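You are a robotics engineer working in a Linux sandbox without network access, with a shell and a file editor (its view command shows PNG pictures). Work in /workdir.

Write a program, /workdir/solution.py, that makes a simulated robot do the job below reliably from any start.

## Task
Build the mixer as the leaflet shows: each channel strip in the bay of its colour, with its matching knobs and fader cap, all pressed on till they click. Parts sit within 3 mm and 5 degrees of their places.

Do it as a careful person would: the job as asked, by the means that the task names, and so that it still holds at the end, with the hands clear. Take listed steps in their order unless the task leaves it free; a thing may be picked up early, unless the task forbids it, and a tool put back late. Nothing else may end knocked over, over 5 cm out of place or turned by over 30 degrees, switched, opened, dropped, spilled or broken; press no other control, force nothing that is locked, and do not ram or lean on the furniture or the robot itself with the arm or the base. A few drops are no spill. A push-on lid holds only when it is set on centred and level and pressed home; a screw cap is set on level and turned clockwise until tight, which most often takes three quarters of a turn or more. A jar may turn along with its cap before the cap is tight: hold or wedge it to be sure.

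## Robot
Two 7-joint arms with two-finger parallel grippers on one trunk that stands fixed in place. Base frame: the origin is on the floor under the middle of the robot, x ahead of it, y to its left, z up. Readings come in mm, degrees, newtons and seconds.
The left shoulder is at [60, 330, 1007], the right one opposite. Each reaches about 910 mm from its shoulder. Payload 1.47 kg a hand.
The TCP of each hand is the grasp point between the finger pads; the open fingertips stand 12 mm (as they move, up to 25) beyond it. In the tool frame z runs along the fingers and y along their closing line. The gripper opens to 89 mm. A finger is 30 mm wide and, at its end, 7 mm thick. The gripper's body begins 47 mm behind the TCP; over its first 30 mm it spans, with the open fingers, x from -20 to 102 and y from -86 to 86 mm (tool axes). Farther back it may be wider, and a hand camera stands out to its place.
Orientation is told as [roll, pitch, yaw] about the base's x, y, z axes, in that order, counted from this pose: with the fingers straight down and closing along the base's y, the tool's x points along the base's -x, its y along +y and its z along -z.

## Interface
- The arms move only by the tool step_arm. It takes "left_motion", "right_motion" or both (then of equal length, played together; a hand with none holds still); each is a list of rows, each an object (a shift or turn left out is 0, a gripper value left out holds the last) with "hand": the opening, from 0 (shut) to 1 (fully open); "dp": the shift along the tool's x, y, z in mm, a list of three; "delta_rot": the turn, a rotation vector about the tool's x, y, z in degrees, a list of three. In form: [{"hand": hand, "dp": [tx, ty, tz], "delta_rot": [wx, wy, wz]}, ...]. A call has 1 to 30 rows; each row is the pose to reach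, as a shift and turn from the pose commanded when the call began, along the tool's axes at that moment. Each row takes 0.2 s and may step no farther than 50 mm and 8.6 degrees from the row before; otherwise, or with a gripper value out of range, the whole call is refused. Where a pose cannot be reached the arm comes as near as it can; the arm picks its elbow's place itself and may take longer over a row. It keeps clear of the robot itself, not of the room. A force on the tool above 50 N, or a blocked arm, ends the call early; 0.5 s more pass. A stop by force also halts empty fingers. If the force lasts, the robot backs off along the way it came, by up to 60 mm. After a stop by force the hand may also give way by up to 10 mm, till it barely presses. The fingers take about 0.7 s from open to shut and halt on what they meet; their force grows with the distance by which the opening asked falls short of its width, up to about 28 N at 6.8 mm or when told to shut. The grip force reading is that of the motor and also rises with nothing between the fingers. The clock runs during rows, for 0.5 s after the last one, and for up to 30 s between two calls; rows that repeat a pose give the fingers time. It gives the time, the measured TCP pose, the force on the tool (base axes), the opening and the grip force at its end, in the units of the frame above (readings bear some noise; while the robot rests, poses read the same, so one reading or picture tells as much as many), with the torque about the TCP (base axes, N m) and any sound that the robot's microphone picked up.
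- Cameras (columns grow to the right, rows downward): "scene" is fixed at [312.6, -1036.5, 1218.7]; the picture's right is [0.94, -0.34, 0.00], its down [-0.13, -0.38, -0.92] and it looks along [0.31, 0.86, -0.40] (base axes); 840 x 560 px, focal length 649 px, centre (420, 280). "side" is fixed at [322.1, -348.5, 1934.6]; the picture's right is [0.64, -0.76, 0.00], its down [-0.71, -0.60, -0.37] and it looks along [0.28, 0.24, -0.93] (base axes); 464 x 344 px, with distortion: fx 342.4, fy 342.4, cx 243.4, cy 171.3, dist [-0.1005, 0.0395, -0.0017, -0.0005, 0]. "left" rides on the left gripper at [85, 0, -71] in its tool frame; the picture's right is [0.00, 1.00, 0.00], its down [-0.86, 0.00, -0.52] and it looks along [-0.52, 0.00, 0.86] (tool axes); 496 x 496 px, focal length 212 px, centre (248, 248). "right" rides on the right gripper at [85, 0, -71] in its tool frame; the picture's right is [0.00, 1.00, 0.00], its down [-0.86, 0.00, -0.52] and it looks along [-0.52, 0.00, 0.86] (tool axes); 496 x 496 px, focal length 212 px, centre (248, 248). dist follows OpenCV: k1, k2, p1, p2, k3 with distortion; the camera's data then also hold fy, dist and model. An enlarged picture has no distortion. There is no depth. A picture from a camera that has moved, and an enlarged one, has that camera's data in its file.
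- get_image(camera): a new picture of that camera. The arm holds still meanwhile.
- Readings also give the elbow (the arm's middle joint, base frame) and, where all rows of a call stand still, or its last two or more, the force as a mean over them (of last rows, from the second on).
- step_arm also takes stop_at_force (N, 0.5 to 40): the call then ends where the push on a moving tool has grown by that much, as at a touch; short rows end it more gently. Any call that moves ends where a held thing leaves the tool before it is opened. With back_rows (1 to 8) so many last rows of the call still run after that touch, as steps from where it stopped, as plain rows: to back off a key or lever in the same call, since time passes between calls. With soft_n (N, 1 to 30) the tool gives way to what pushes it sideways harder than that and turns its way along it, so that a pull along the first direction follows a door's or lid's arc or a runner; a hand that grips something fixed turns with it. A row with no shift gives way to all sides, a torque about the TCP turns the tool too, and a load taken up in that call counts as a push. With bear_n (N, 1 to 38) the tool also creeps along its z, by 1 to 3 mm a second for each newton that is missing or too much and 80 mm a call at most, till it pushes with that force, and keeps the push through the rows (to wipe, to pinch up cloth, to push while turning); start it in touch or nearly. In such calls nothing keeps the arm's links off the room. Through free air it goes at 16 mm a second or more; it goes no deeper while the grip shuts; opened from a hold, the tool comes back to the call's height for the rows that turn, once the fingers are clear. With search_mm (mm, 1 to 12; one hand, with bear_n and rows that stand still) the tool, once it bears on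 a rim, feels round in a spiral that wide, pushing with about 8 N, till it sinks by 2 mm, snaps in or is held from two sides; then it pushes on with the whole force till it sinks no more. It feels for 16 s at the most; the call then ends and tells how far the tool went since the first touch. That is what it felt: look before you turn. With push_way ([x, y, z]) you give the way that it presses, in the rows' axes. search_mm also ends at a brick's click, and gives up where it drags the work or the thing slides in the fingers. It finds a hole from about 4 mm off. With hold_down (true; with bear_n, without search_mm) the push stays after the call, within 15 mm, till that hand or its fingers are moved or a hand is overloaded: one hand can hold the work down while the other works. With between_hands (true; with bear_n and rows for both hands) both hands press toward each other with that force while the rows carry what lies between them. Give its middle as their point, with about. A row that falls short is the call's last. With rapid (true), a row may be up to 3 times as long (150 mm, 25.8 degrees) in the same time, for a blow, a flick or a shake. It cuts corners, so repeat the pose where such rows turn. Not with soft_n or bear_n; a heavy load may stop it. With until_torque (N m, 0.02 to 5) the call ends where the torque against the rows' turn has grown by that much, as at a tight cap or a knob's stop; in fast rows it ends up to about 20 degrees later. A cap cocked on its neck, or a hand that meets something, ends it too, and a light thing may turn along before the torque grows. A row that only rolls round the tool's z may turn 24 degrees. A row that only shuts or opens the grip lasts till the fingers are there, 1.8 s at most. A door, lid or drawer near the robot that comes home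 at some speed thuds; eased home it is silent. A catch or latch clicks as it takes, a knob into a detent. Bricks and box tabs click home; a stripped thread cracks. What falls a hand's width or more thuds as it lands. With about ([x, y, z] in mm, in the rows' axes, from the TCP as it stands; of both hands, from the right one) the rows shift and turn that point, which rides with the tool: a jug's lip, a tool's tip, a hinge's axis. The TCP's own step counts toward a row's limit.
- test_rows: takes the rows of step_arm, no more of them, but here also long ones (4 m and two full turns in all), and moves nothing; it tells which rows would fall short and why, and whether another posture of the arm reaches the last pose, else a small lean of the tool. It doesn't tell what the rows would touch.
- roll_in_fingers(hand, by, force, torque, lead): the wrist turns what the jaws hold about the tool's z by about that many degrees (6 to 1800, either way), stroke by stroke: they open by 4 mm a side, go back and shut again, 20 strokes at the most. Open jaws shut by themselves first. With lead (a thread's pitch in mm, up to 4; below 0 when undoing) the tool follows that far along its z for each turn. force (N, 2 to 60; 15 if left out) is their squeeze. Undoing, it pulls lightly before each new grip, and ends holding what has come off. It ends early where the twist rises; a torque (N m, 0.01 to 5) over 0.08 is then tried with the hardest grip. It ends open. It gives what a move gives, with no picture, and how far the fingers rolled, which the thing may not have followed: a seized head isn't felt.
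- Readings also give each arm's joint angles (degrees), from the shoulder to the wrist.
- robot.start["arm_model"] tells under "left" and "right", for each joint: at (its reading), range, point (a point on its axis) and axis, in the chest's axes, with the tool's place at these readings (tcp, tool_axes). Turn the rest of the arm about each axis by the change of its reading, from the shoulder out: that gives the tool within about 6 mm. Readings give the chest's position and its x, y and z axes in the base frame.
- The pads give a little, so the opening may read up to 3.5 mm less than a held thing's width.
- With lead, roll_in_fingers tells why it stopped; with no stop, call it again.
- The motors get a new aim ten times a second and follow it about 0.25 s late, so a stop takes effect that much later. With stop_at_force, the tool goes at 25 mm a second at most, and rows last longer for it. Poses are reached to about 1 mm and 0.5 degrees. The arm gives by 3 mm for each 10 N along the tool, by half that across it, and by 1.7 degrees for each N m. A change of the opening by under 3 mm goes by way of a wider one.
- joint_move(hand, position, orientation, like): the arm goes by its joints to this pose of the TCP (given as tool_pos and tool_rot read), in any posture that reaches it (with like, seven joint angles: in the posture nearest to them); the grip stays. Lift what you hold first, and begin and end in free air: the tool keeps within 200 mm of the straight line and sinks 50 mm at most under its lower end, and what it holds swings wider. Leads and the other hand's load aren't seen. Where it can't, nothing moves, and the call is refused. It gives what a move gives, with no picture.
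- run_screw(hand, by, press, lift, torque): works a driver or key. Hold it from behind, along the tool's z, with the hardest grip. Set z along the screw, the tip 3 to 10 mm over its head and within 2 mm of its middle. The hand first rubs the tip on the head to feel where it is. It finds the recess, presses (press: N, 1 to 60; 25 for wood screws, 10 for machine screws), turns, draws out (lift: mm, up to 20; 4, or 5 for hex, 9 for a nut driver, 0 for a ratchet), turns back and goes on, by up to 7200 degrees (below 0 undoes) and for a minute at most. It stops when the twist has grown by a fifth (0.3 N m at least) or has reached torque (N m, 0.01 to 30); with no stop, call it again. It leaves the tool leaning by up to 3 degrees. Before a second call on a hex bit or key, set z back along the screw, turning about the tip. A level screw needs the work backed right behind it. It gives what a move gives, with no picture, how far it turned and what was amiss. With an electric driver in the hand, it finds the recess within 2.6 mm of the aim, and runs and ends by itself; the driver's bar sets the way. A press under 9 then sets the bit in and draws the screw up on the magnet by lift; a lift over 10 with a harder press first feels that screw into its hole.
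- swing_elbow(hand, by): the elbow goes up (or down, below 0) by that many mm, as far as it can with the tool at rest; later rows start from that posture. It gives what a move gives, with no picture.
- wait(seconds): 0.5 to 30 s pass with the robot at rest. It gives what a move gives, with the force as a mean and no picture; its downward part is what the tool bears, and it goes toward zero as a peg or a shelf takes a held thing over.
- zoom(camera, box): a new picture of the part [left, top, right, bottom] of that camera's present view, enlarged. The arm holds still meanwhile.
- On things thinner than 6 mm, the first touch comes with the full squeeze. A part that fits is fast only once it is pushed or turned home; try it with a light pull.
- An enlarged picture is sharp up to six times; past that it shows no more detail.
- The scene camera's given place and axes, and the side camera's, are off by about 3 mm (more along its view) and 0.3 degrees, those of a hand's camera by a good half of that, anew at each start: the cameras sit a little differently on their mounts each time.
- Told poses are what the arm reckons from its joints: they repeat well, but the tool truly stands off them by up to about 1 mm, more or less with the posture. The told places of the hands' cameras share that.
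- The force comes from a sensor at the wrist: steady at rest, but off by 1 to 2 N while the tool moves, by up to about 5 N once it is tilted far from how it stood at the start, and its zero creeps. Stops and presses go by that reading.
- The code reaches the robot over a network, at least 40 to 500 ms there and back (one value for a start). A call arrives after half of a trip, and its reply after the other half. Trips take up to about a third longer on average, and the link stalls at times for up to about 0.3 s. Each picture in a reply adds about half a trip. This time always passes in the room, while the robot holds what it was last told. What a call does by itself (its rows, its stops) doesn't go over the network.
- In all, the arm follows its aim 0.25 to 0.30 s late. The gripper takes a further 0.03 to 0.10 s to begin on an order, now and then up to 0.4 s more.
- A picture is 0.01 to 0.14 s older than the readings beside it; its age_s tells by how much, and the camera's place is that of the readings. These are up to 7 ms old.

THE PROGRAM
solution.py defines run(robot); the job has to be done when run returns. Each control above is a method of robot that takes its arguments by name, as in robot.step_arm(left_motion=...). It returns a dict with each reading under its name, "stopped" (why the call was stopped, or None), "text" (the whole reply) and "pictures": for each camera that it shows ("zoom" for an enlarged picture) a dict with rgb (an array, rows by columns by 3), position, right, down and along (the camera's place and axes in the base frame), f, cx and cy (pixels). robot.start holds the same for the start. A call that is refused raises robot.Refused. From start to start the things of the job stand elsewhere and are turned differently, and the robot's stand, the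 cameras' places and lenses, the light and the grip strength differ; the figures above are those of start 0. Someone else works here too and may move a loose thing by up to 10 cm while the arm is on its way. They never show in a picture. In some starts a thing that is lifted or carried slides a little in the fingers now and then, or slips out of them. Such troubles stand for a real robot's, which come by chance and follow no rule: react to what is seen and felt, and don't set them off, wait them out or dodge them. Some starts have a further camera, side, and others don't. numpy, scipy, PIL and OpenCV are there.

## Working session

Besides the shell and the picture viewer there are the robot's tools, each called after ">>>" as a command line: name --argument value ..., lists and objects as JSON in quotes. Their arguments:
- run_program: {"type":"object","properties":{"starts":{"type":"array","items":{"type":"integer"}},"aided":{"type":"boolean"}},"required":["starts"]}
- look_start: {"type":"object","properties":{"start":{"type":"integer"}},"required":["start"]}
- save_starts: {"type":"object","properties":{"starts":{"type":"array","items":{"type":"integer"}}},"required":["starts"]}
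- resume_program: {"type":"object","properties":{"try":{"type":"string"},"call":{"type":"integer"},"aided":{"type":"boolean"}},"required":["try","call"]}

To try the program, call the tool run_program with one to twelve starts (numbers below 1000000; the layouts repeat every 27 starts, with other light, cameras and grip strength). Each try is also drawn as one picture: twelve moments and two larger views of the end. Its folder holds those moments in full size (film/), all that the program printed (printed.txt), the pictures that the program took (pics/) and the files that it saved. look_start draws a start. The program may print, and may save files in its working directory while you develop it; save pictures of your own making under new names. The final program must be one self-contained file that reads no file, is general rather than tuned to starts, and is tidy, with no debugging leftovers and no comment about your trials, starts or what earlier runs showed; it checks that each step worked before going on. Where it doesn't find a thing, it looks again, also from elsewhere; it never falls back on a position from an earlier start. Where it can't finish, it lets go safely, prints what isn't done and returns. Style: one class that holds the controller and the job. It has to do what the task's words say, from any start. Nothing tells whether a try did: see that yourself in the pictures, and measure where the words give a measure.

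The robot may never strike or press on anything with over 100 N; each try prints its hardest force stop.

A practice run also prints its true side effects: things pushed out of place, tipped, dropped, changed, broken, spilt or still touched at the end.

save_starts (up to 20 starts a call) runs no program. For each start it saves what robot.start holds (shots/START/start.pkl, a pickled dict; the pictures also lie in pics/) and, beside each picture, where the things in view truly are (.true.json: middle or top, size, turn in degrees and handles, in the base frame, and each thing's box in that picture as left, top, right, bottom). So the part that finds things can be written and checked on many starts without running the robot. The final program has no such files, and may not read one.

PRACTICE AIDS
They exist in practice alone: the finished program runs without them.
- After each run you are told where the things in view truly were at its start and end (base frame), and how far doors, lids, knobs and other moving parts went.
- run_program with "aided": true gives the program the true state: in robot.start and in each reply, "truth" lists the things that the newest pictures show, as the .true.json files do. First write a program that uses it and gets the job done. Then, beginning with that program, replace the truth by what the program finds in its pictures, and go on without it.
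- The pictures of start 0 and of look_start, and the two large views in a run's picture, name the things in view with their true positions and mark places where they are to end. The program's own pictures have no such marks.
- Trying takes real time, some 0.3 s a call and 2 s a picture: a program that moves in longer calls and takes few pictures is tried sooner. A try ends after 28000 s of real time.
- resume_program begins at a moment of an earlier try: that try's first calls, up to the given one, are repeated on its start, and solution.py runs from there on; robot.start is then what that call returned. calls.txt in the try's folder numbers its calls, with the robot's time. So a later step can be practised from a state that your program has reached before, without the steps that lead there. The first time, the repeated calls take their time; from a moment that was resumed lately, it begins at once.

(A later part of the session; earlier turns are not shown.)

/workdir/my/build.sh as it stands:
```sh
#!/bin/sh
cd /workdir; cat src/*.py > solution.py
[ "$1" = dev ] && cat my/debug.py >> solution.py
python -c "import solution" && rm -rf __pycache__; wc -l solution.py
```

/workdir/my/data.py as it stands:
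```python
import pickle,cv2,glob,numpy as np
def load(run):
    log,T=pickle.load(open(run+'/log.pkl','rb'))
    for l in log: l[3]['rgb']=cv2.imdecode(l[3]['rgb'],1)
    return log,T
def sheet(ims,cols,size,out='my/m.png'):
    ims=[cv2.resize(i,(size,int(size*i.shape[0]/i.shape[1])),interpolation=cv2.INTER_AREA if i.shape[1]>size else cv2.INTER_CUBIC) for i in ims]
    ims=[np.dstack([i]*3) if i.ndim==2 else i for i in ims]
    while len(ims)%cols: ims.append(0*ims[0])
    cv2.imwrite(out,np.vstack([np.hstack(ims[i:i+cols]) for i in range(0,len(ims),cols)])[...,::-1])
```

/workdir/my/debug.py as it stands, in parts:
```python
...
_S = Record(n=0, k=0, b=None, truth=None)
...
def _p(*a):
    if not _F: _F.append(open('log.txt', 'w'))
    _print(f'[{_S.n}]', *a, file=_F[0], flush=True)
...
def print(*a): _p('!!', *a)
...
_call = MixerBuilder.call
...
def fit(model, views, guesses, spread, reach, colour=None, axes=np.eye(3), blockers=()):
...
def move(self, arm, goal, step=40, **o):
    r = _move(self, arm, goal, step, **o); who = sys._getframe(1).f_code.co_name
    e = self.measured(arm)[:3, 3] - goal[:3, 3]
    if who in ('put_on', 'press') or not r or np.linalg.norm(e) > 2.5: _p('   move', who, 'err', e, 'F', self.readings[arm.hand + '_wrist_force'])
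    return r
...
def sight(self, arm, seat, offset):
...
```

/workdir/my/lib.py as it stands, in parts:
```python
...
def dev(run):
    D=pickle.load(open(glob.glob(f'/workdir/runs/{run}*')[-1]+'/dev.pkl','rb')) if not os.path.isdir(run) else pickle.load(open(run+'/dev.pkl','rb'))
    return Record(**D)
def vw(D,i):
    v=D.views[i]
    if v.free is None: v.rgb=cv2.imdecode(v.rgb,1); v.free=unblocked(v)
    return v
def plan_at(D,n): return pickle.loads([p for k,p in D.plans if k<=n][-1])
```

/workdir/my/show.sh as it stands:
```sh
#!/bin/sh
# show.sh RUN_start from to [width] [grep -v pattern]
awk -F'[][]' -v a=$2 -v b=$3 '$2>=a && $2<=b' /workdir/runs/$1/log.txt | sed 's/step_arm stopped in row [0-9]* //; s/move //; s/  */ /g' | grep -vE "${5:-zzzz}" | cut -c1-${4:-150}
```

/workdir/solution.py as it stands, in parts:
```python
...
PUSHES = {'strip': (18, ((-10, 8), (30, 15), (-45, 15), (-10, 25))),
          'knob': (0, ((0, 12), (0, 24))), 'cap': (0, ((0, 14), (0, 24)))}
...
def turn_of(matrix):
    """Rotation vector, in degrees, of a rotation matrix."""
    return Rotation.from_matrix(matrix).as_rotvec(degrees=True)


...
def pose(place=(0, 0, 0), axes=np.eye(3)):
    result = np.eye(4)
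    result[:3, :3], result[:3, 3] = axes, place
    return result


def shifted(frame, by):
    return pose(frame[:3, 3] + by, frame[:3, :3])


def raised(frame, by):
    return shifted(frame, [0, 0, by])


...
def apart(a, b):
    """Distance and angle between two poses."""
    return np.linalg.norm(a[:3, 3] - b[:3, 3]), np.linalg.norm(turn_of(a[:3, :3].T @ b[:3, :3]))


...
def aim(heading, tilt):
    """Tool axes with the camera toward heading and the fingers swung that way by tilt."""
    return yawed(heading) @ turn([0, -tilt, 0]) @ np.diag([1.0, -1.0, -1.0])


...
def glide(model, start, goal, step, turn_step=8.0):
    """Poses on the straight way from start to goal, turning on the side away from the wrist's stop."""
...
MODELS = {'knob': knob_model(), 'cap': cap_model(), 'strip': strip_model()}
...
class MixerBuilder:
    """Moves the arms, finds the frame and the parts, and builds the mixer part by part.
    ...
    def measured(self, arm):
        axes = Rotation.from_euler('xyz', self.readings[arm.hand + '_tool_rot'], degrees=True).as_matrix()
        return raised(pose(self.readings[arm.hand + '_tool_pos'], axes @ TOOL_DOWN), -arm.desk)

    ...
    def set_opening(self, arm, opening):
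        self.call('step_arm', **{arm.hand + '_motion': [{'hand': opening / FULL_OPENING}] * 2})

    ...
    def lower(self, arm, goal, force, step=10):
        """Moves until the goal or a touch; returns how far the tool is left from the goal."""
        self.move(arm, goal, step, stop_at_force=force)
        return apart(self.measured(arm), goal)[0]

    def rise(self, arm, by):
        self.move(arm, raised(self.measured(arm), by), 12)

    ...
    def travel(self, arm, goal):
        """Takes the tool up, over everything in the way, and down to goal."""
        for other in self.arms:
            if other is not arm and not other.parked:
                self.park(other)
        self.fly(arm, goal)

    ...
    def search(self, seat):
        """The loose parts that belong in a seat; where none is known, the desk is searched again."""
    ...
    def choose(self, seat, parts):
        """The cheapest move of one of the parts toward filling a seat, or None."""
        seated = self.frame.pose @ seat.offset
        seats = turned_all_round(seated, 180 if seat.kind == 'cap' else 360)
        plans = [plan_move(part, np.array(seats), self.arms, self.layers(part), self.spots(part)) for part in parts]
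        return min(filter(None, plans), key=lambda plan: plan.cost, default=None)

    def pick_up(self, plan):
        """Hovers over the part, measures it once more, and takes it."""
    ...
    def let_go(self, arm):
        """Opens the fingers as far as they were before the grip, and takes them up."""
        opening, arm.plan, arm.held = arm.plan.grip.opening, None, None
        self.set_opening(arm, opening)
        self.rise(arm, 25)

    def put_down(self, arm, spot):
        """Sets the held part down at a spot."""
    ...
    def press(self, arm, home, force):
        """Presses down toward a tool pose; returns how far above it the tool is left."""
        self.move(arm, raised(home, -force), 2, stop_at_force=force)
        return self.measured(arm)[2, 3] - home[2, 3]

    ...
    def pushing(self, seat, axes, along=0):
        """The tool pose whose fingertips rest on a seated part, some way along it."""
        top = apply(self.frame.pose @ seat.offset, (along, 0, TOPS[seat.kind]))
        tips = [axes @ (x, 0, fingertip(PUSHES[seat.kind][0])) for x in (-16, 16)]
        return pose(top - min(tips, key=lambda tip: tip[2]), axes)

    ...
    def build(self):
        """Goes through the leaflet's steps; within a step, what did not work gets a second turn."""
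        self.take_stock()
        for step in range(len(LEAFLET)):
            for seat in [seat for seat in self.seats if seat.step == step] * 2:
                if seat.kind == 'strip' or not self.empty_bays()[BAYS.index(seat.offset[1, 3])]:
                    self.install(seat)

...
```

View /workdir/my/o.png

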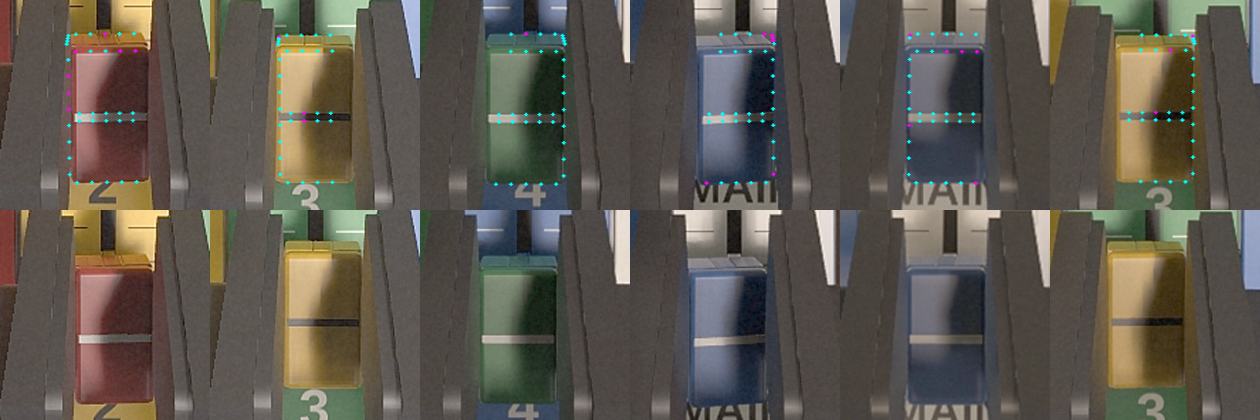

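```bash
cd /workdir; sh my/show.sh 021_start338 283 360 150 "put_on err"; grep -E "PLAN red rear|snap, pop" runs/021_start3{03,07,13,18,26,27,28,32,33,36,50}/log.txt | sed 's/runs.021_start//; s/log.txt//; s/  */ /g' | awk -F/ '{c[$1]++; if(c[$1]<=3) print}' | cut -c1-135
```

```text
[289] fit pick_up q0.83 s24 d [-0.1 -0.4 0.1] [ 0. 0.2 -0.2] at [ 519.5 -280.8 8.4]
[298] fit measure_held q0.78 s17 d [-2.1 1.6 0.2] [-0.1 -0.1 0.6] at [795. -5.2 82.5]
[298] fit measure_held q0.74 s17 d [-3.1 1.6 2.2] [ 0. -23.1 0.2] at [795.4 -5.1 83.2]
[298] fit sight q0.85 s29 d [-0.2 -0.4 0. ] [ 0. 0. -0.] at [730.7 -48.6 40.4]
[302] (right hand): TOUCH | heard: snap, pop F [0.2, -0.8, 0.6] w 16.0
[302] press err [0.2 0.4 6.8] F [0.2, -0.8, 0.6]
[307] press err [0.9 0.3 9.4] F [-1.7, -3.2, 8.9]
[311] press err [ 0.9 0.6 21. ] F [-10.1, -7.1, 20.8]
[312] !! red rear knob: the part does not click home
[319] inspect red [796.6 35.3 54.5] q 0.87 knob [797.2 35.8 54. ] [-0.2 -0.2 -0.1]
[328] press err [ 0.2 -0.9 8.6] F [-4.9, 3.2, 9.7]
[332] press err [ 0.7 -0.5 20.2] F [-10.0, 5.2, 20.3]
[333] !! red rear knob: the part does not click home
[340] inspect red [797.2 35.8 54. ] q 0.83 knob [797.3 36.1 53.2] [ 0. 0. -0.7]
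[340] PLAN red rear knob t 642.1 left [797.3 36.1 53.2] h-16 t38 open 28 sw 0 -> SEAT h-15 t38 cost 1.8
[344] fit pick_up q0.84 s28 d [-0. -0.4 0.1] [-0.3 -0.2 0.5] at [797.3 35.6 53.3]
[351] lower err [ 1.5 -1.2 9.6] F [-1.3, -0.4, 8.5]
[351] !! red rear knob: something is in the way
[353] (left hand): TOUCH | F [0.6, 0.8, 3.4] w 18.8
[353] !! While getting the left hand clear: the part is not in the fingers as it should be
[354] !! While getting the left hand clear: the part is not in the fingers as it should be
[357] joint_ | heard: pop F [-0.8, -0.9, 2.9] w 15.2
[358] (left hand): TOUCH | F [0.2, 0.8, 1.6] w 15.2
[358] lower err [ 0.8 -4. 7.4] F [0.2, 0.8, 1.6]
[358] !! While getting the left hand clear: something is in the way
[359] (left hand): TOUCH | F [-0.5, 0.3, -0.4] w 15.2
[359] lower err [-0.1 0.1 27.6] F [-0.5, 0.3, -0.4]
303/:[274] PLAN red rear knob t 457.1 right [ 739.8 -260. 16.5] h4 t60 open 28 sw 0 -> SEAT h-15 t60 cost 3.0
303/:[297] step_arm stopped in row 11 (right hand): TOUCH | heard: snap, pop F [-2.4, -1.0, -0.4] w 15.2
307/:[592] PLAN red rear knob t 868.8 left [550.1 4.9 8.3] h43 t38 open 28 sw 0 -> SEAT h-15 t38 cost 1.1
307/:[635] step_arm stopped in row 11 (left hand): TOUCH | heard: snap, pop F [0.5, -0.2, 0.0] w 15.2
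313/:[281] PLAN red rear knob t 425.1 right [570.7 -80.2 8.4] h3 t38 open 28 sw 0 -> SEAT h15 t38 cost 1.0
313/:[384] step_arm stopped in row 12 (right hand): TOUCH | heard: snap, pop F [-0.1, -0.2, 0.0] w 16.1
318/:[699] PLAN red rear knob t 1000.5 right [ 738. -320.7 16.9] h56 t45 open 28 sw 0 -> SEAT h32 t45 cost 2.5
318/:[716] step_arm stopped in row 12 (right hand): TOUCH | heard: snap, pop F [0.0, 0.5, 0.6] w 15.2
318/:[770] step_arm stopped in row 12 (right hand): TOUCH | heard: snap, pop F [0.1, 0.4, 0.5] w 14.7
326/:[295] PLAN red rear knob t 455.3 right [ 766.8 -499.1 8.1] h-2 t30 open 28 sw 0 -> [ 686.7 -496.7 8. ] cost 6.3
326/:[321] PLAN red rear knob t 498.4 right [ 687.1 -493.7 16.2] h-44 t38 open 28 sw 0 -> SEAT h15 t38 cost 1.1
326/:[637] step_arm stopped in row 17 (right hand): TOUCH | heard: snap, pop F [-2.1, 0.2, 1.1] w 0.0
327/:[292] PLAN red rear knob t 522.9 right [ 564.8 -149.8 9.1] h11 t45 open 28 sw 0 -> SEAT h30 t45 cost 1.2
327/:[312] step_arm stopped in row 11 (right hand): TOUCH | heard: snap, pop F [-0.3, 0.6, 0.2] w 15.2
327/:[350] PLAN red rear knob t 635.1 right [ 575.8 -435.5 16.8] h8 t45 open 28 sw 0 -> SEAT h-0 t45 cost 1.5
328/:[339] PLAN red rear knob t 607.5 right [ 517.6 -252.6 8.9] h-83 t45 open 28 sw 0 -> SEAT h30 t45 cost 2.1
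328/:[360] step_arm stopped in row 12 (right hand): TOUCH | heard: snap, pop F [0.5, 0.7, 0.3] w 15.2
332/:[343] PLAN red rear knob t 676.8 right [ 677.6 -593.3 8.4] h26 t45 open 28 sw 0 -> SEAT h30 t45 cost 2.5
332/:[364] step_arm stopped in row 11 (right hand): TOUCH | heard: snap, pop F [0.8, 0.7, 1.1] w 15.2
333/:[309] PLAN red rear knob t 475.4 right [ 540.3 -136. 8.3] h140 t45 open 28 sw 0 -> SEAT h0 t45 cost 2.7
333/:[332] step_arm | heard: snap, pop F [-1.9, -0.5, 4.5] w 16.0
333/:[370] PLAN red rear knob t 584.2 left [799. 34.8 53.6] h2 t45 open 28 sw 0 -> SEAT h0 t45 cost 2.0
336/:[279] PLAN red rear knob t 477.5 right [ 658.5 -352.2 16.5] h33 t38 open 28 sw 0 -> SEAT h15 t38 cost 1.1
336/:[301] step_arm stopped in row 12 (right hand): TOUCH | heard: snap, pop F [0.7, 0.1, 0.1] w 15.1
350/:[351] PLAN red rear knob t 529.7 right [611. -67.3 8.2] h82 t30 open 28 sw 0 -> [599. -11.8 0. ] cost 7.0
350/:[855] PLAN red rear knob t 1232.3 left [610.9 -67.2 8.5] h7 t15 open 28 sw 0 -> [596.2 -42.9 0. ] cost 6.5
350/:[1027] PLAN red rear knob t 1471.0 left [596.2 -44.2 8.4] h-9 t38 open 28 sw 0 -> SEAT h-15 t38 cost 1.0
```

```bash
cd /workdir/my; python - <<'E'
from lib import *
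ims=[]
for run,lo,hi in (('338',296,350),('333',325,380)):
    try: D=dev('021_start'+run)
    except Exception as e: print(e); continue
    V=[v for v in D.views if lo<=v.n<=hi]; print([v.n for v in V])
    for v in (V[0],V[-2],V[-1]):
        v=vw(D,v.id); im=cv2.resize((255*(v.rgb/255.)**.75).astype(np.uint8),(400,400)); cv2.putText(im,f'{run} {v.n}',(5,18),0,.6,(255,255,0),2); ims.append(im)
    del D
cv2.imwrite('o.png',np.vstack([np.hstack(ims[i:i+3]) for i in range(0,len(ims),3)])[...,::-1])
E
```

```text
[298, 316, 319, 337, 340, 344]
[328, 346, 349, 367, 370, 374]
```

View /workdir/my/o.png

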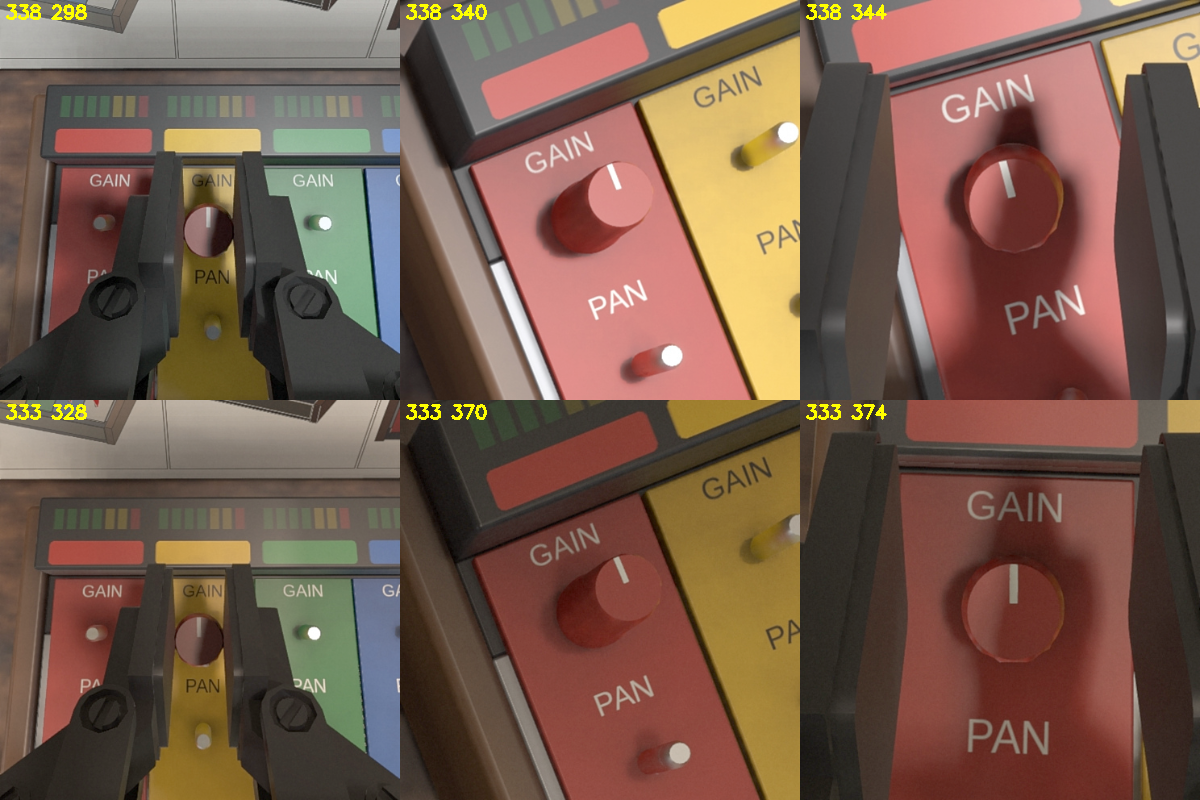

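```bash
cd /workdir; for d in runs/018_* runs/013_* runs/014_* runs/015_*; do f=$d/log.txt; [ -f $f ] || f=$d/printed.txt; echo "== $d"; awk '/PLAN/{p=$3" "$4" "$5; s=$0; sub(/.*-> /,"",s)} /heard:/{h=$0; sub(/.*heard: /,"",h); sub(/ F .*/,"",h); printf "%s:%s; ", p, h}' $f | sed 's/ t:/:/g; s/ knob//g; s/ fader//g' | cut -c1-700; echo; done; for s in 318 313 326; do echo "== $s"; awk '/PLAN/{p=$3" "$4" "$5} /heard:/{h=$0; sub(/.*heard: /,"",h); sub(/ F .*/,"",h); printf "%s:%s; ", p, h}' runs/021_start$s/log.txt | sed 's/ t:/:/g; s/ knob//g; s/ fader//g' | cut -c1-600; echo; done
```

```text
== runs/018_start270
green strip:snap; yellow strip:snap; red strip:snap; white strip:snap; blue strip:snap; red rear:snap; yellow rear:snap; green rear:snap; blue rear:snap; white rear:snap; red front:snap; yellow front:snap; green front:snap; blue front:snap; white front:snap; red cap:snap, pop; yellow cap:snap, pop; green cap:snap; blue cap:snap; white cap:snap, pop; 

== runs/018_start271
green strip:snap; yellow strip:snap; red strip:snap; white strip:snap; blue strip:snap; red rear:snap; yellow rear:snap; green rear:snap; blue rear:snap; white rear:snap; red front:snap; yellow front:snap; green front:snap; blue front:snap; white front:snap; red cap:snap; yellow cap:snap, pop; green cap:snap; blue cap:snap; blue cap:pop; white cap:snap; 

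== runs/018_start275
green strip:snap; yellow strip:snap; red strip:snap; white strip:snap; blue strip:snap; red rear:snap; yellow rear:snap; green rear:snap; blue rear:snap; white rear:snap; red front:snap; yellow front:snap; green front:snap; blue front:snap; white front:snap; red cap:snap, pop; yellow cap:snap, pop; green cap:snap; blue cap:snap, pop; white cap:snap; 

== runs/018_start277
green strip:snap; yellow strip:snap; red strip:snap; white strip:snap; red rear:snap; yellow rear:snap, pop; green rear:snap; white rear:snap; red front:snap; yellow front:snap; green front:snap; white front:snap; 

== runs/018_start289
green strip:snap; yellow strip:snap; red strip:snap; white strip:snap; red rear:snap; yellow rear:snap; green rear:snap; white rear:snap; red front:snap; yellow front:snap; green front:snap; white front:pop; 

== runs/018_start293
green strip:snap; yellow strip:snap; red strip:snap; white strip:snap; red rear:snap; yellow rear:snap; green rear:snap; white rear:snap; red front:snap; yellow front:snap; green front:snap; white front:snap; red cap:snap; yellow cap:snap; green cap:snap; white cap:snap; 

== runs/013_start0
green strip:snap; yellow strip:snap; red strip:snap; white strip:snap; blue strip:snap; red rear:snap; yellow rear:snap; green rear:snap; blue rear:snap; white rear:snap; 

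== runs/014_start0

== runs/015_start0

== 318
yellow strip:snap; red strip:snap; red strip:snap; white strip:snap; blue strip:snap; red rear:snap, pop; yellow rear:snap, pop; yellow rear:pop; yellow rear:snap; yellow rear:pop; green rear:thud; green rear:thud, thud; green rear:snap; blue rear:snap; white rear:snap; blue front:snap; white front:snap, pop; red cap:snap; yellow cap:snap; green cap:snap; white cap:snap; 

== 313
green strip:snap; yellow strip:snap; red strip:snap; white strip:snap; blue strip:snap; red rear:snap; yellow rear:snap, pop; yellow rear:thud; green rear:snap; blue rear:snap; white rear:snap; green front:snap; blue front:pop; blue front:snap; white front:snap; red cap:snap; green cap:snap; blue cap:pop; blue cap:snap; white cap:snap; 

== 326
green strip:snap; yellow strip:snap; red strip:snap; white strip:snap; blue strip:snap; red rear:snap; yellow rear:snap; green rear:snap; blue rear:snap; white rear:snap; red front:snap; yellow front:snap; green front:snap; blue front:snap; white front:snap; red cap:snap, pop; yellow cap:snap; green cap:snap; blue cap:snap; white cap:snap; 
```

```bash
cd /workdir; sed -n '/def press/,/def set_aside/p' my/src_018/80_builder.py; for s in 326 328 336 338; do echo == $s; awk '/PLAN/{printf "\n%s %s %s: ", $3,$4,$7} /heard:|move press/{h=$0; sub(/.*heard: /,"",h); sub(/.*press err/,"",h); gsub(/  */," ",h); printf "%s; ", h} /PLAN yellow rear/{exit}' runs/021_start$s/log.txt | cut -c1-150; echo; done
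```

```text
    def press(self, arm, home, force):
        """Presses down toward a tool pose; returns how far above it the tool is left."""
        self.move(arm, raised(home, -force), 2, stop_at_force=force)
        return self.measured(arm)[2, 3] - home[2, 3]

    def drop_in(self, arm, tool):
        """Lets a strip into its bay and presses it home with the fingertips; returns whether it went in."""
        self.move(arm, raised(tool, 40))
        if self.lower(arm, raised(tool, STRIP_DROP), 8, 5) > 4:
            self.lift(arm, (0, 0, 25))
            return False
        seated = arm.plan.part.pose = tool @ arm.held
        self.let_go(arm)
        self.set_opening(arm, 18)
        tips = apply(tool, [(-16, 0, fingertip(18)), (16, 0, fingertip(18))])
        home = raised(tool, apply(seated, (0, 0, 20))[2] - tips[:, 2].min())
        heights = []
        for along, force in ((0, 8), (40, 15), (-35, 15)):
            if not self.clicked:
                over = shifted(home, along * seated[:3, 0])
                self.lower(arm, raised(over, 18), 8)
                heights.append(self.press(arm, over, force))
                self.rise(arm, 25)
        if not self.clicked and max(heights) > 3:
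            raise RuntimeError('the strip does not go home')
        return True

    def press_on(self, arm, tool):
        """Presses a knob or cap onto its shaft, feeling for it if need be; returns whether it is fast."""
        self.move(arm, raised(tool, 15), 8)
        self.move(arm, raised(tool, 14))
        if self.press(arm, tool, 7) > 6 and not self.clicked:
            self.move(arm, arm.commanded, bear_n=10, search_mm=3, push_way=(-arm.commanded[2, :3]).tolist())
        elif not self.clicked:
            self.press(arm, tool, 18)
        if not self.clicked and self.lift(arm, (0, 0, 25)):
            return False
        self.let_go(arm)
        return True

    def mount(self, arm, seat):
        """Puts the held part in its seat."""
        part, offset = arm.plan.part, np.linalg.inv(self.frame.pose) @ arm.plan.goal
        offset[:3, 3] = seat.offset[:3, 3]
        for _ in range(3):
            tool, self.clicked = self.sight(arm, seat, offset), False
            if (self.drop_in if seat.kind == 'strip' else self.press_on)(arm, tool):
                self.loose, seat.done = [other for other in self.loose if other is not part], True
                return
        raise RuntimeError('the part does not go into its seat')

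    def set_aside(self, arm):
== 326

green strip right: snap F [-0.7, -1.9, 1.4] w 18.2;  [0.4 0.4 6.8] F [-0.7, -1.9, 1.4]; 
yellow strip left: snap F [0.4, 0.5, 1.6] w 18.2;  [ 0.4 -0.8 8.4] F [0.4, 0.5, 1.6]; 
red strip left: snap F [0.1, 0.5, 1.3] w 18.2;  [ 0.3 -0.6 8.7] F [0.1, 0.5, 1.3]; 
white strip right: snap F [-1.0, -2.3, 1.7] w 18.2;  [0.9 0.1 6.2] F [-1.0, -2.3, 1.7]; 
blue strip left: snap F [0.6, 0.7, 2.0] w 18.2;  [ 0.3 -0.6 8.3] F [0.6, 0.7, 2.0]; 
red rear 455.3: 
red rear 498.4: snap F [-0.8, -2.2, 1.5] w 15.2;  [0.1 0.1 6.4] F [-0.8, -2.2, 1.5]; 
yellow rear 530.1: 

== 328

green strip left: 
green strip left: snap F [0.4, 2.4, 0.9] w 18.4;  [ 0.3 -0.3 9.7] F [0.4, 2.4, 0.9]; 
yellow strip left: snap F [1.2, 2.1, 1.1] w 18.4;  [ 0.3 0. 10.2] F [1.2, 2.1, 1.1]; 
red strip right: snap F [-1.5, -0.4, 6.4] w 18.4;  [0.3 0.8 5.8] F [-1.5, -0.4, 6.4]; 
white strip left: snap F [0.7, 3.8, 1.2] w 18.4;  [ 0.1 -0.3 9.4] F [0.7, 3.8, 1.2]; 
blue strip left: 
blue strip left: snap F [0.4, 2.5, 1.1] w 18.4;  [0.4 0.1 9.8] F [0.4, 2.5, 1.1]; 
red rear 607.5: snap, pop F [0.5, 0.7, 0.3] w 15.2;  [0.2 0.3 5.2] F [0.5, 0.7, 0.3];  [0.7 0.1 8.3] F [-3.1, -1.3, 7.4];  [ 1.1 0.2 20.1] F [-7.4, -4
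yellow rear 713.3: 

== 336

green strip right: snap F [0.2, -0.1, 0.0] w 18.4;  [1. 0.1 8.6] F [0.2, -0.1, 0.0]; 
yellow strip left: snap F [-2.0, 1.3, 7.3] w 18.9;  [ 0.7 -0.5 7.2] F [-2.0, 1.3, 7.3]; 
red strip left: snap F [-0.4, -0.2, 0.9] w 18.4;  [ 0.6 -0.1 8.2] F [-0.4, -0.2, 0.9]; 
white strip left: snap F [-0.3, 0.1, 1.2] w 18.4;  [ 0.6 -0. 7.4] F [-0.3, 0.1, 1.2]; 
blue strip left: snap F [-1.1, 0.7, 6.3] w 18.4;  [ 0.1 -0.8 7.4] F [-1.1, 0.7, 6.3]; 
red rear 477.5: snap, pop F [0.7, 0.1, 0.1] w 15.1;  [0.1 0.2 6.6] F [0.7, 0.1, 0.1];  [ 0.3 0.6 10.9] F [0.8, 0.0, 0.6];  [ 1.7 1.1 23.2] F [-0.1, -0
yellow rear 538.9: 

== 338

green strip left: snap F [-2.4, 1.4, 7.1] w 18.8;  [ 0.3 -0.6 7.3] F [-2.4, 1.4, 7.1]; 
yellow strip left: snap F [-0.1, 0.0, 0.9] w 18.4;  [-0. -0.5 7.4] F [-0.1, 0.0, 0.9]; 
red strip left: snap F [-0.4, 0.2, 1.0] w 18.4;  [0.3 0. 7.6] F [-0.4, 0.2, 1.0]; 
white strip left: snap F [-0.2, 1.3, 6.1] w 18.8;  [ 0.7 -0.4 6.3] F [-0.2, 1.3, 6.1]; 
blue strip left: snap F [-1.5, 1.4, 7.5] w 18.8;  [ 0.4 -0. 6.3] F [-1.5, 1.4, 7.5]; 
red rear 511.0: snap, pop F [0.2, -0.8, 0.6] w 16.0;  [0.2 0.4 6.8] F [0.2, -0.8, 0.6];  [0.9 0.3 9.4] F [-1.7, -3.2, 8.9];  [ 0.9 0.6 21. ] F [-10.1,
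red rear 642.1: pop F [-0.8, -0.9, 2.9] w 15.2; 
red rear 693.0: 
red rear 743.3: 
red rear 784.2:  [0.3 0.7 3.5] F [-1.0, -1.4, 4.0];  [1. 0.4 5.2] F [-2.2, -2.3, 6.0];  [ 1.2 1.1 17.1] F [-4.2, -3.9, 15.3]; 
red rear 856.8:  [ 0.3 -0. 2.7] F [-1.6, 1.0, 3.1];  [ 0.9 -0.2 5. ] F [-2.8, 1.4, 6.5];  [ 1.4 -1.1 16.9] F [-6.7, 3.1, 17.0]; 
red rear 927.8:  [ 0.5 -0.3 3.7] F [-0.8, 0.3, 3.9];  [ 0.4 -0.2 6.2] F [-2.0, 1.0, 7.4];  [ 0.1 -0.5 18. ] F [-8.1, 3.1, 19.0]; 
red rear 993.5:  [ 0.4 -0.1 3.6] F [0.0, -0.3, 3.0];  [ 0.9 -0.4 6.1] F [-3.0, 1.2, 5.9];  [ 1.6 -0.8 17.7] F [-6.7, 2.7, 17.0]; 
red rear 1057.3:  [0.5 0.1 2.7] F [-0.9, -1.9, 3.5];  [0. 0.3 5.6] F [-0.8, -1.8, 6.0];  [ 0.8 0.5 16.9] F [-4.8, -5.4, 17.5]; 
yellow rear 1130.8: 
```

```bash
cd /workdir; for s in 270 275; do echo == $s; awk '/PLAN/{printf "\n%s %s %s: ", $3,$4,$7} /heard:|move press/{h=$0; sub(/.*heard: /,"",h); sub(/.*press err/,"",h); gsub(/  */," ",h); printf "%s; ", h}' runs/018_start$s/log.txt | grep -vE "knob|front|(green|blue|white) rear" | cut -c1-190; echo; done; sed -n 1,3p runs/021_start328/calls.txt | cut -c1-200
```

```text
== 270

== 275

1 3.4 s joint_move
2 4.9 s step_arm
3 8.6 s joint_moveawk: fatal: cannot open file `runs/018_start270/log.txt' for reading: No such file or directory
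awk: fatal: cannot open file `runs/018_start275/log.txt' for reading: No such file or directory
```

```bash
cd /workdir; for s in 270 275 271; do echo == $s; awk '/PLAN/{printf "\n%s %s %s %s: ", $3,$4,$5,$(NF-3) $(NF-2)} /heard:|move press /{h=$0; sub(/.*heard: /,"",h); sub(/.*press err/,"",h); gsub(/  */," ",h); printf "%s; ", h}' runs/018_start$s/printed.txt | grep -vE "front|(green|blue|white) rear|: $" | cut -c1-170; echo; done; diff my/src_018/80_builder.py src/80_builder.py | sed -n 1,60p
```

```text
== 270

green strip t h-0t38: snap F [0.2, 0.2, 1.3] w 18.5;  [ 0.4 -0.4 8.4] F [0.2, 0.2, 1.3]; 
yellow strip t h-0t45: snap F [0.4, 1.0, 1.6] w 18.5;  [ 0.4 -0.8 7.5] F [0.4, 1.0, 1.6]; 
red strip t h-0t30: snap F [-0.1, 0.9, 1.9] w 18.5;  [-0.2 -0.3 7.9] F [-0.1, 0.9, 1.9]; 
white strip t h-0t45: snap F [0.5, 0.6, 1.9] w 18.5;  [ 0.3 -0.5 6.5] F [0.5, 0.6, 1.9]; 
blue strip t h-0t45: snap F [0.9, 0.5, 1.6] w 18.5;  [-0. -0.9 6.7] F [0.9, 0.5, 1.6]; 
red rear knob h15t45: snap F [2.5, -2.0, 2.3] w 15.1;  [ 0.6 -0.2 4.9] F [2.5, -2.0, 2.3]; 
yellow rear knob h15t38: snap F [2.3, -1.0, 1.9] w 15.1;  [ 0.6 -0.1 8.9] F [2.3, -1.0, 1.9]; 
red fader cap h0t30:  [-0.1 0.6 8.4] F [1.4, -1.0, 2.0]; snap, pop F [1.3, -1.7, 2.2] w 14.1;  [-0.3 0.9 17.7] F [1.3, -1.7, 2.2]; 
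yellow fader cap h-0t30:  [-0.1 0.8 9.3] F [1.7, -0.9, 2.2]; snap, pop F [0.6, -1.4, 2.3] w 14.1;  [-0.1 1.1 18.7] F [0.6, -1.4, 2.3]; 
green fader cap h-0t30:  [-0.1 0.7 9.7] F [1.5, -1.0, 1.9]; snap F [2.4, -0.8, 1.4] w 14.1;  [-0.1 0.5 19.1] F [2.4, -0.8, 1.4]; 
blue fader cap h-0t30:  [ 0.7 -0.1 16.2] F [1.5, -1.2, 1.7]; snap F [1.0, -0.6, 1.2] w 14.1; 
white fader cap h-0t30:  [ 0.8 -0.3 10.3] F [1.0, -1.7, 3.0]; snap, pop F [1.8, -1.4, 2.3] w 14.1;  [ 0.2 0. 19.8] F [1.8, -1.4, 2.3]; 

== 275

green strip t h0t38: snap F [-0.3, 0.4, 0.8] w 18.4;  [-0.2 -0.5 9.4] F [-0.3, 0.4, 0.8]; 
yellow strip t h-0t30: snap F [-0.2, 0.1, 1.0] w 18.4;  [ 0.3 -0.4 9.8] F [-0.2, 0.1, 1.0]; 
red strip t h-0t30: snap F [-0.5, 0.0, 1.0] w 18.4;  [ 0.6 -0.2 9.6] F [-0.5, 0.0, 1.0]; 
white strip t h0t45: snap F [-0.2, 0.2, 1.3] w 18.4;  [ 0.1 -0.3 9. ] F [-0.2, 0.2, 1.3]; 
blue strip t h-0t45: snap F [-0.1, 0.0, 0.7] w 18.4;  [-0.1 -0.6 8.3] F [-0.1, 0.0, 0.7]; 
red rear knob h30t45: snap F [0.5, 0.5, 1.7] w 15.3;  [0.5 0.4 7.2] F [0.5, 0.5, 1.7]; 
yellow rear knob h30t45: snap F [0.6, 0.2, 1.0] w 15.3;  [0.7 0.1 8.8] F [0.6, 0.2, 1.0]; 
red fader cap h0t45:  [-0. 0.4 12.6] F [0.9, 0.5, 1.0]; snap, pop F [0.2, -0.3, 1.2] w 13.9;  [-0.2 0.6 22. ] F [0.2, -0.3, 1.2]; 
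yellow fader cap h90t30:  [-0.3 0.7 9.8] F [-1.4, 0.0, 1.2]; snap, pop F [-0.6, -0.4, 0.9] w 24.1;  [-0.5 0.6 19.5] F [-0.6, -0.4, 0.9]; 
green fader cap h90t30:  [-0.5 -0.2 9.1] F [-0.5, -0.6, 0.9]; snap F [-2.1, 0.1, 1.0] w 24.1;  [-0.8 -0. 19. ] F [-2.1, 0.1, 1.0]; 
blue fader cap h-0t30:  [-0.3 0.3 8.4] F [-0.2, 0.0, 0.7]; snap, pop F [-0.5, -0.7, 0.8] w 13.9;  [-0. 0.1 18.2] F [-0.5, -0.7, 0.8]; 
white fader cap h-0t30:  [ 0.3 0.3 18.2] F [0.2, 0.2, 1.0]; snap F [2.1, 0.7, -0.1] w 13.9; 

== 271

green strip t h-0t30: snap F [-0.4, -1.0, 0.4] w 18.4;  [0.7 0.6 7.5] F [-0.4, -1.0, 0.4]; 
yellow strip t h-0t30: snap F [-0.9, -0.9, 0.6] w 18.4;  [0.2 0.5 7.6] F [-0.9, -0.9, 0.6]; 
red strip t h-0t45: snap F [-0.6, 0.3, -0.4] w 18.4;  [ 0.8 -0.5 9.5] F [-0.6, 0.3, -0.4]; 
white strip t h-0t60: snap F [-0.4, -1.4, 0.4] w 18.4;  [0. 0.4 7.6] F [-0.4, -1.4, 0.4]; 
blue strip t h-0t30: snap F [-0.8, -0.6, 0.6] w 18.4;  [0.6 0.8 7.2] F [-0.8, -0.6, 0.6]; 
red rear knob h15t45: snap F [0.4, -0.7, 0.2] w 15.2;  [ 0.1 -0.5 5.2] F [0.4, -0.7, 0.2]; 
yellow rear knob h15t45: snap F [0.3, -1.2, 0.4] w 15.2;  [ 0.6 -0.6 8.3] F [0.3, -1.2, 0.4]; 
red fader cap h-0t30:  [-0.1 0.5 9.6] F [-0.5, -1.1, 0.5]; snap F [-0.2, -0.7, 1.8] w 14.1;  [-0.4 0.4 19.2] F [-0.2, -0.7, 1.8]; 
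yellow fader cap h-0t30:  [-0.3 -0.2 9. ] F [-0.6, -1.0, 1.0]; snap, pop F [-2.8, -1.6, 1.0] w 14.1;  [-0.1 0. 18.4] F [-2.8, -1.6, 1.0]; 
green fader cap h0t30:  [ 0.4 0. 16.4] F [-0.6, -0.6, 0.5]; snap F [1.5, -0.5, -0.4] w 14.1; 
blue fader cap h-0t30:  [0.1 0.1 9.9] F [-0.7, -0.6, 1.0];  [ 4.1 -0.4 16.9] F [-0.3, -2.7, 17.4];  [ 0.5 -0.4 1.5] F [-0.8, -0.9, 2.1];  [ 0.2 0.1 10. ] F [-5.7, -2.4, 1
blue fader cap h0t45:  [ 0.5 0.8 20.4] F [-1.0, -0.6, 0.4]; snap F [0.2, -1.6, -1.6] w 14.1; pop F [-0.7, -0.8, -0.6] w 26.4; 
white fader cap h90t30:  [-0.4 -0.1 5.8] F [-0.8, -0.4, 1.1];  [-0. -0.5 15. ] F [-3.5, -0.8, 2.9];  [-0.5 -0.3 5.9] F [-1.0, -0.7, 1.2];  [-0.3 -0.7 14.9] F [-2.3, -0.9,
white fader cap h-0t30:  [ 0.3 0.1 10.9] F [-1.0, -0.6, 0.7]; snap F [-0.8, -0.9, 0.5] w 14.1;  [ 0.2 -0.3 20.3] F [-0.8, -0.9, 0.5]; 

17c17
<         self.seats, self.loose = [], []
---
>         self.seats, self.loose, self.tried = [], [], []
26c26,27
<         self.clicked |= 'snap' in reply['text']
---
>         for sound in re.findall(r'\b(?:snap|pop)\b', reply['text']):
>             self.clicked = sound == 'snap'
85,88c86,94
<     def layers(self, but=None):
<         """The map of all that a hand may run into, but for one part."""
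<         seated = [Record(kind=seat.kind, pose=self.frame.pose @ seat.offset) for seat in self.seats if seat.done]
<         things = [self.frame, *seated, *self.loose] if self.frame else []
---
>     def seated(self):
>         return [Record(kind=seat.kind, colour=seat.colour, pose=self.frame.pose @ seat.offset)
>                 for seat in self.seats if seat.done]
> 
>     def layers(self, but=None, wary=False):
>         """The map of all that a hand may run into, but for one part; if wary, with room for a strip that is lost."""
>         things = [self.frame, *self.seated(), *self.loose] if self.frame else []
>         if wary and any(self.missing(colour, ['strip']) > 0 for colour in COLOURS):
>             things.append(Record(kind='frame', pose=raised(self.frame.pose, 45)))
104c110
<         points, layers = gripper_points(round(self.opening(arm))), self.layers(arm.plan and arm.plan.part)
---
>         points, layers = gripper_points(round(self.opening(arm))), self.layers(arm.plan and arm.plan.part, wary=True)
122,131c128,139
<     def swing(self, arm, goal, gaps, splits=3):
<         """Goes to goal by the joints, in an easy posture; in halves where that way is not clear."""
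<         now = np.array(self.readings[arm.hand + '_joint angles'])
<         straight = np.linspace(arm.commanded[:3, 3], goal[:3, 3], 30)
<         for joints in postures(arm, goal)[:3]:
<             tools = arm_chain(arm, np.linspace(now, joints, 30))[0]
<             if gaps(tools).min() > 6 and np.linalg.norm(tools[:, :3, 3] - straight, axis=1).max() < 120:
<                 count = 1 if arm.held is None else int(np.abs(joints - now).max() // 50) + 1
<                 stages = np.linspace(now, joints, count + 1)[1:]
<                 if all(map(functools.partial(self.pose_arm, arm), [*arm_chain(arm, stages)[0][:-1], goal], stages)):
---
>     def swing(self, arm, goal, gaps):
>         """Goes to goal by the joints, in an easy posture, on the first way that is clear and is accepted."""
>         ends = postures(arm, goal)
>         if not ends:
>             raise RuntimeError(f'the place is out of the {arm.hand} arm\'s reach')
>         for end, (stride, arch) in itertools.product(ends, ROUTES if arm.held is None else ROUTES[2:]):
>             stages = route(arm, np.array(self.readings[arm.hand + '_joint angles']), end, stride, arch)
>             tools = arm_chain(arm, np.linspace(stages[:-1], stages[1:], 25, axis=1).reshape(-1, 7))[0]
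>             astray = tools[:, :3, 3] - np.linspace(*tools[[0, -1], :3, 3], len(tools))
>             if gaps(tools).min() > 6 and np.linalg.norm(astray, axis=1).max() < 120:
>                 goals = [*arm_chain(arm, stages)[0][1:-1], goal]
>                 if all(self.pose_arm(arm, *stage) for stage in zip(goals, stages[1:])):
133,139c141
<                 break
<         way = glide(arm, arm.commanded, goal, 20)
<         if splits and len(way) > 3:
<             for stage in (way[len(way) // 2 - 1], goal):
<                 self.swing(arm, stage, gaps, splits - 1)
<         else:
<             self.move(arm, goal)
```

```bash
cd /workdir; diff my/src_018/80_builder.py src/80_builder.py | sed -n '/def sight/,$p' | head -5; diff <(sed -n '/def pick_up/,/def press/p' my/src_018/80_builder.py) <(sed -n '/def pick_up/,/def press/p' src/80_builder.py); diff my/src_018/00_head.py src/00_head.py | grep '^[<>]' | cut -c1-140 | head -30; diff <(sed -n '/def move/,/def seated/p' runs/018_start270/solution.py | head -32) <(sed -n '/def move/,/def seated/p' runs/021_start338/solution.py | head -32); sed -n 296,304p runs/021_start338/calls.txt; grep -n "PLAN red rear" runs/018_start27[015]/printed.txt | cut -c1-160
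```

```text
8c8,9
<         found = fit(MODELS[part.kind], [view], scattered(part.pose, 3), [4, 4, 0.7, 1, 1, 1.5], 4, part.colour)
---
>         found = fit(MODELS[part.kind], [view], scattered(part.pose, 3), [4, 4, 0.7, 1, 1, 1.5], 4,
>                     self.contrast(part.colour, part.pose[:3, 3]), blockers=[(self.frame.pose, SOLIDS['frame'])])
> import re
> # Ways for a move by the joints: their greatest change in a stage, and how far the path is bowed up.
> ROUTES = ((360, 0), (100, 10), (50, 0), (35, 15), (25, 45))
> 
> RESTING = {'knob': {(0, 0, 0): 360, (180, 0, 0): 360, (0, 90, 0): 15, (0, 25, 0): 45},
>            'cap': dict.fromkeys([(0, 0, 0), (180, 0, 0), (90, 0, 0), (0, 90, 0), (0, 25, 0), (25, 0, 0)], 15)}
> TOPS = {'knob': 8.5, 'cap': 6.5, 'strip': 20.0}
> 
> # Pressing home with the fingertips: their opening, and for each push its x on the part and its force.
> PUSHES = {'strip': (18, ((-10, 8), (30, 15), (-45, 15), (-10, 25))),
>           'knob': (0, ((0, 12), (0, 24))), 'cap': (0, ((0, 14), (0, 24)))}
30,32c30,32
<     def layers(self, but=None):
<         """The map of all that a hand may run into, but for one part."""
<         seated = [Record(kind=seat.kind, pose=self.frame.pose @ seat.offset) for seat in self.seats if seat.done]
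---
>     def seated(self):
> def move(self, arm, goal, step=40, **o):
>     r = _move(self, arm, goal, step, **o); who = sys._getframe(1).f_code.co_name
296 551.4 s joint_move
297 552.9 s step_arm
298 553.2 s zoom
299 555.6 s step_arm
300 557.3 s step_arm
301 558.9 s step_arm
302 562.0 s step_arm
303 563.5 s step_arm
304 565.5 s step_arm
runs/018_start270/printed.txt:71:[370] PLAN red rear knob t 601.7 right [604.9 -62.8   8.4] h58 t45 open 28 sw 0 -> SEAT h15 t45 cost 1.2
runs/018_start271/printed.txt:76:[386] PLAN red rear knob t 561.4 right [ 756.6 -262.1    9.1] h13 t45 open 28 sw 0 -> SEAT h15 t45 cost 1.8
runs/018_start275/printed.txt:68:[334] PLAN red rear knob t 479.1 right [ 609.6 -435.9   16.5] h-79 t45 open 28 sw 0 -> SEAT h30 t45 cost 1.2
```

```bash
cd /workdir
cp -r src my/src_021; cp my/debug.py my/debug_021.py
cat > my/mkres.py <<'E'
# usage: mkres.py RUN call experiment.py  -> solution.py
from lib import *
import sys,base64,zlib,subprocess
run,N=sys.argv[1],int(sys.argv[2]); D=dev(run)
frame,seats,loose,seat,plan=plan_at(D,N)
fits=[f for f in D.fits if f[0]<=N]
held=[f for f in fits if f[1]=='measure_held'][-2]; fr=[f for f in fits if f[1]=='sight'][-1]
frame.pose=fr[4]; H=np.linalg.inv(D.views[held[2][0]].tool)@held[4]
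blob=base64.b64encode(zlib.compress(pickle.dumps((frame,seats,loose,seat,plan,H,D.arms,D.clutter,D.area)))).decode()
subprocess.run('sh /workdir/my/build.sh dev',shell=True)
open('/workdir/solution.py','a').write(f'\nBLOB={blob!r}\n'+open('/workdir/my/exlib.py').read()+open(sys.argv[3]).read())
print(len(blob),seat.name,plan.arm.hand)
E
cat > my/exlib.py <<'E'
import base64, zlib
def restore(robot):
    frame,seats,loose,seat,plan,H,arms,clutter,area=pickle.loads(zlib.decompress(base64.b64decode(BLOB)))
    b=MixerBuilder.__new__(MixerBuilder); b.robot=robot; b.readings=dict(robot.start); b.arms=arms
    b.random=np.random.default_rng(0); b.clutter=clutter.astype(np.float32); b.frame,b.area=frame,area
    b.seats,b.loose,b.tried,b.clicked,b.troubles=seats,loose,[],False,(RuntimeError,robot.Refused)
    _S.stress=None; _S.b=b
    for a in arms:
        a.commanded=b.measured(a); a.failed=[]; a.parked=a.hand!=plan.arm.hand
        if not a.parked: plan.arm=a; a.plan=plan; a.held=H
    return b,seat,plan
def heard(r): return ' '.join(l for l in r['text'].split('\n') if 'heard' in l)
def raw(b,arm,goal,still=2,step=8,**o):
    path=np.linalg.inv(arm.commanded)@(glide(arm,arm.commanded,goal,step)+[goal]*still)
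    rows=[{'dp':r[:3,3].tolist(),'delta_rot':turn_of(r[:3,:3]).tolist()} for r in path]
    r=_call(b,'step_arm',**{arm.hand+'_motion':rows},**o); _S.n+=1
    arm.commanded=b.measured(arm) if r['stopped'] or 'bear_n' in o or 'soft_n' in o else goal
    return r
def force(b,arm): return np.array(b.readings[arm.hand+'_wrist_force'])
def ramp_to(b,arm,home,step,n,F0,limit,tag,after=99):
    out=[]
    for k in range(n):
        r=raw(b,arm,raised(arm.commanded,step)); F=force(b,arm)-F0; h=heard(r)
        out.append('%.1f:%.1f%s'%(b.measured(arm)[2,3]-home[2,3],F[2],' <'+h+'>' if h else ''))
        if h: after=min(after,3)
        after-=1
        if abs(F[2])>limit and F[2]*step<0 or after<0: break
    _p(tag,' '.join(out),'| F',F,'xy',b.measured(arm)[:2,3]-home[:2,3])
def pull(b,arm,home,F0,limit=4,n=7):
    at=arm.commanded; ramp_to(b,arm,home,1,n,F0,limit,'PULL'); _p('  back',heard(raw(b,arm,at)),force(b,arm)-F0)
def tap(b,arm,seat,along,F,axes=None):
    axes=b.frame.pose[:3,:3]@aim(0,38) if axes is None else axes
    home=b.pushing(seat,axes,along); b.set_opening(arm,PUSHES[seat.kind][0])
    if apart(arm.commanded,home)[0]>60 or apart(arm.commanded,home)[1]>3: b.travel(arm,raised(home,30))
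    else: b.move(arm,raised(home,30))
    b.lower(arm,raised(home,8),8); h=b.press(arm,home,F); _p('TAP',seat.name,along,F,'h %.1f'%h); b.rise(arm,30)
def strip_of(b,c): return next(s for s in b.seats if s.kind=='strip' and s.colour==c)
def seat_of(b,name): return next(s for s in b.seats if s.name==name)
def fetch(b,seat):
    for _ in range(4):
        plan=b.choose(seat,b.search(seat)); b.pick_up(plan)
        if plan.into_seat: break
        b.put_down(plan.arm,plan.goal)
    arm=plan.arm; offset=np.linalg.inv(b.frame.pose)@plan.goal; offset[:3,3]=seat.offset[:3,3]
    tool=b.sight(arm,seat,offset); b.move(arm,raised(tool,15),8); b.move(arm,raised(tool,14))
    return arm,plan,tool,force(b,arm)
def done(b,arm,seat):
    part=arm.plan.part; b.let_go(arm); b.loose=[o for o in b.loose if o is not part]; seat.done=True
def measure_held(view, part, expected):
    axes=view.tool[:3,:3]
    return fit(MODELS[part.kind],[view],[shifted(expected,axes@(x,y,0)) for x in (-2,0,2) for y in (-2,0,2)],[3,3,3,.7,.7,2],3)
def run(robot):
    try: experiment(*restore(robot))
    except BaseException: _p('!!',traceback.format_exc())
E
cat > my/ex1.py <<'E'
def experiment(b,seat,plan):
    arm=plan.arm; tool=raised(arm.commanded,-14); F0=force(b,arm); _p('F0',F0)
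    b.press(arm,tool,7); pull(b,arm,tool,F0,4,8); grip=arm.commanded
    done(b,arm,seat)
    tap(b,arm,strip_of(b,'red'),-45,8)
    b.set_opening(arm,28); b.travel(arm,raised(grip,25)); b.move(arm,grip,8); b.set_opening(arm,0); pull(b,arm,tool,F0,4,8); b.set_opening(arm,28); b.rise(arm,30)
    for c in ('yellow','green','blue'): tap(b,arm,strip_of(b,c),-45,8)
    s=seat_of(b,'yellow rear knob'); arm,plan,tool,F0=fetch(b,s)
    raw(b,arm,raised(tool,5)); ramp_to(b,arm,tool,-0.7,20,F0,10,'KNOB DOWN'); ramp_to(b,arm,tool,1,16,F0,4,'KNOB UP'); raw(b,arm,tool); done(b,arm,s)
    s=seat_of(b,'green fader cap'); arm,plan,tool,F0=fetch(b,s)
    raw(b,arm,raised(tool,5)); ramp_to(b,arm,tool,-1,26,F0,20,'CAP DOWN'); ramp_to(b,arm,tool,1,26,F0,4,'CAP UP'); raw(b,arm,tool); done(b,arm,s)
    tap(b,arm,strip_of(b,'green'),-12,8)
    s=seat_of(b,'blue fader cap'); arm,plan,tool,F0=fetch(b,s)
    _p('press7',b.press(arm,tool,7)); pull(b,arm,tool,F0); _p('press12',b.press(arm,tool,12)); pull(b,arm,tool,F0); done(b,arm,s)
    tap(b,arm,strip_of(b,'blue'),-12,8)
    s=seat_of(b,'yellow fader cap'); arm,plan,tool,F0=fetch(b,s)
    _p('press4',b.press(arm,tool,4)); done(b,arm,s); b.set_opening(arm,0); home=b.pushing(s,arm.commanded[:3,:3]); b.move(arm,raised(home,12)); F0=force(b,arm)
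    raw(b,arm,raised(home,4)); ramp_to(b,arm,home,-1,24,F0,20,'TIP DOWN'); _p('up',heard(raw(b,arm,raised(home,30))))
E
cd my; python mkres.py 021_start336 300 ex1.py; cd ..; python -c "import solution"; rm -rf __pycache__
```

```text
1582 solution.py
17168 red rear knob right
```

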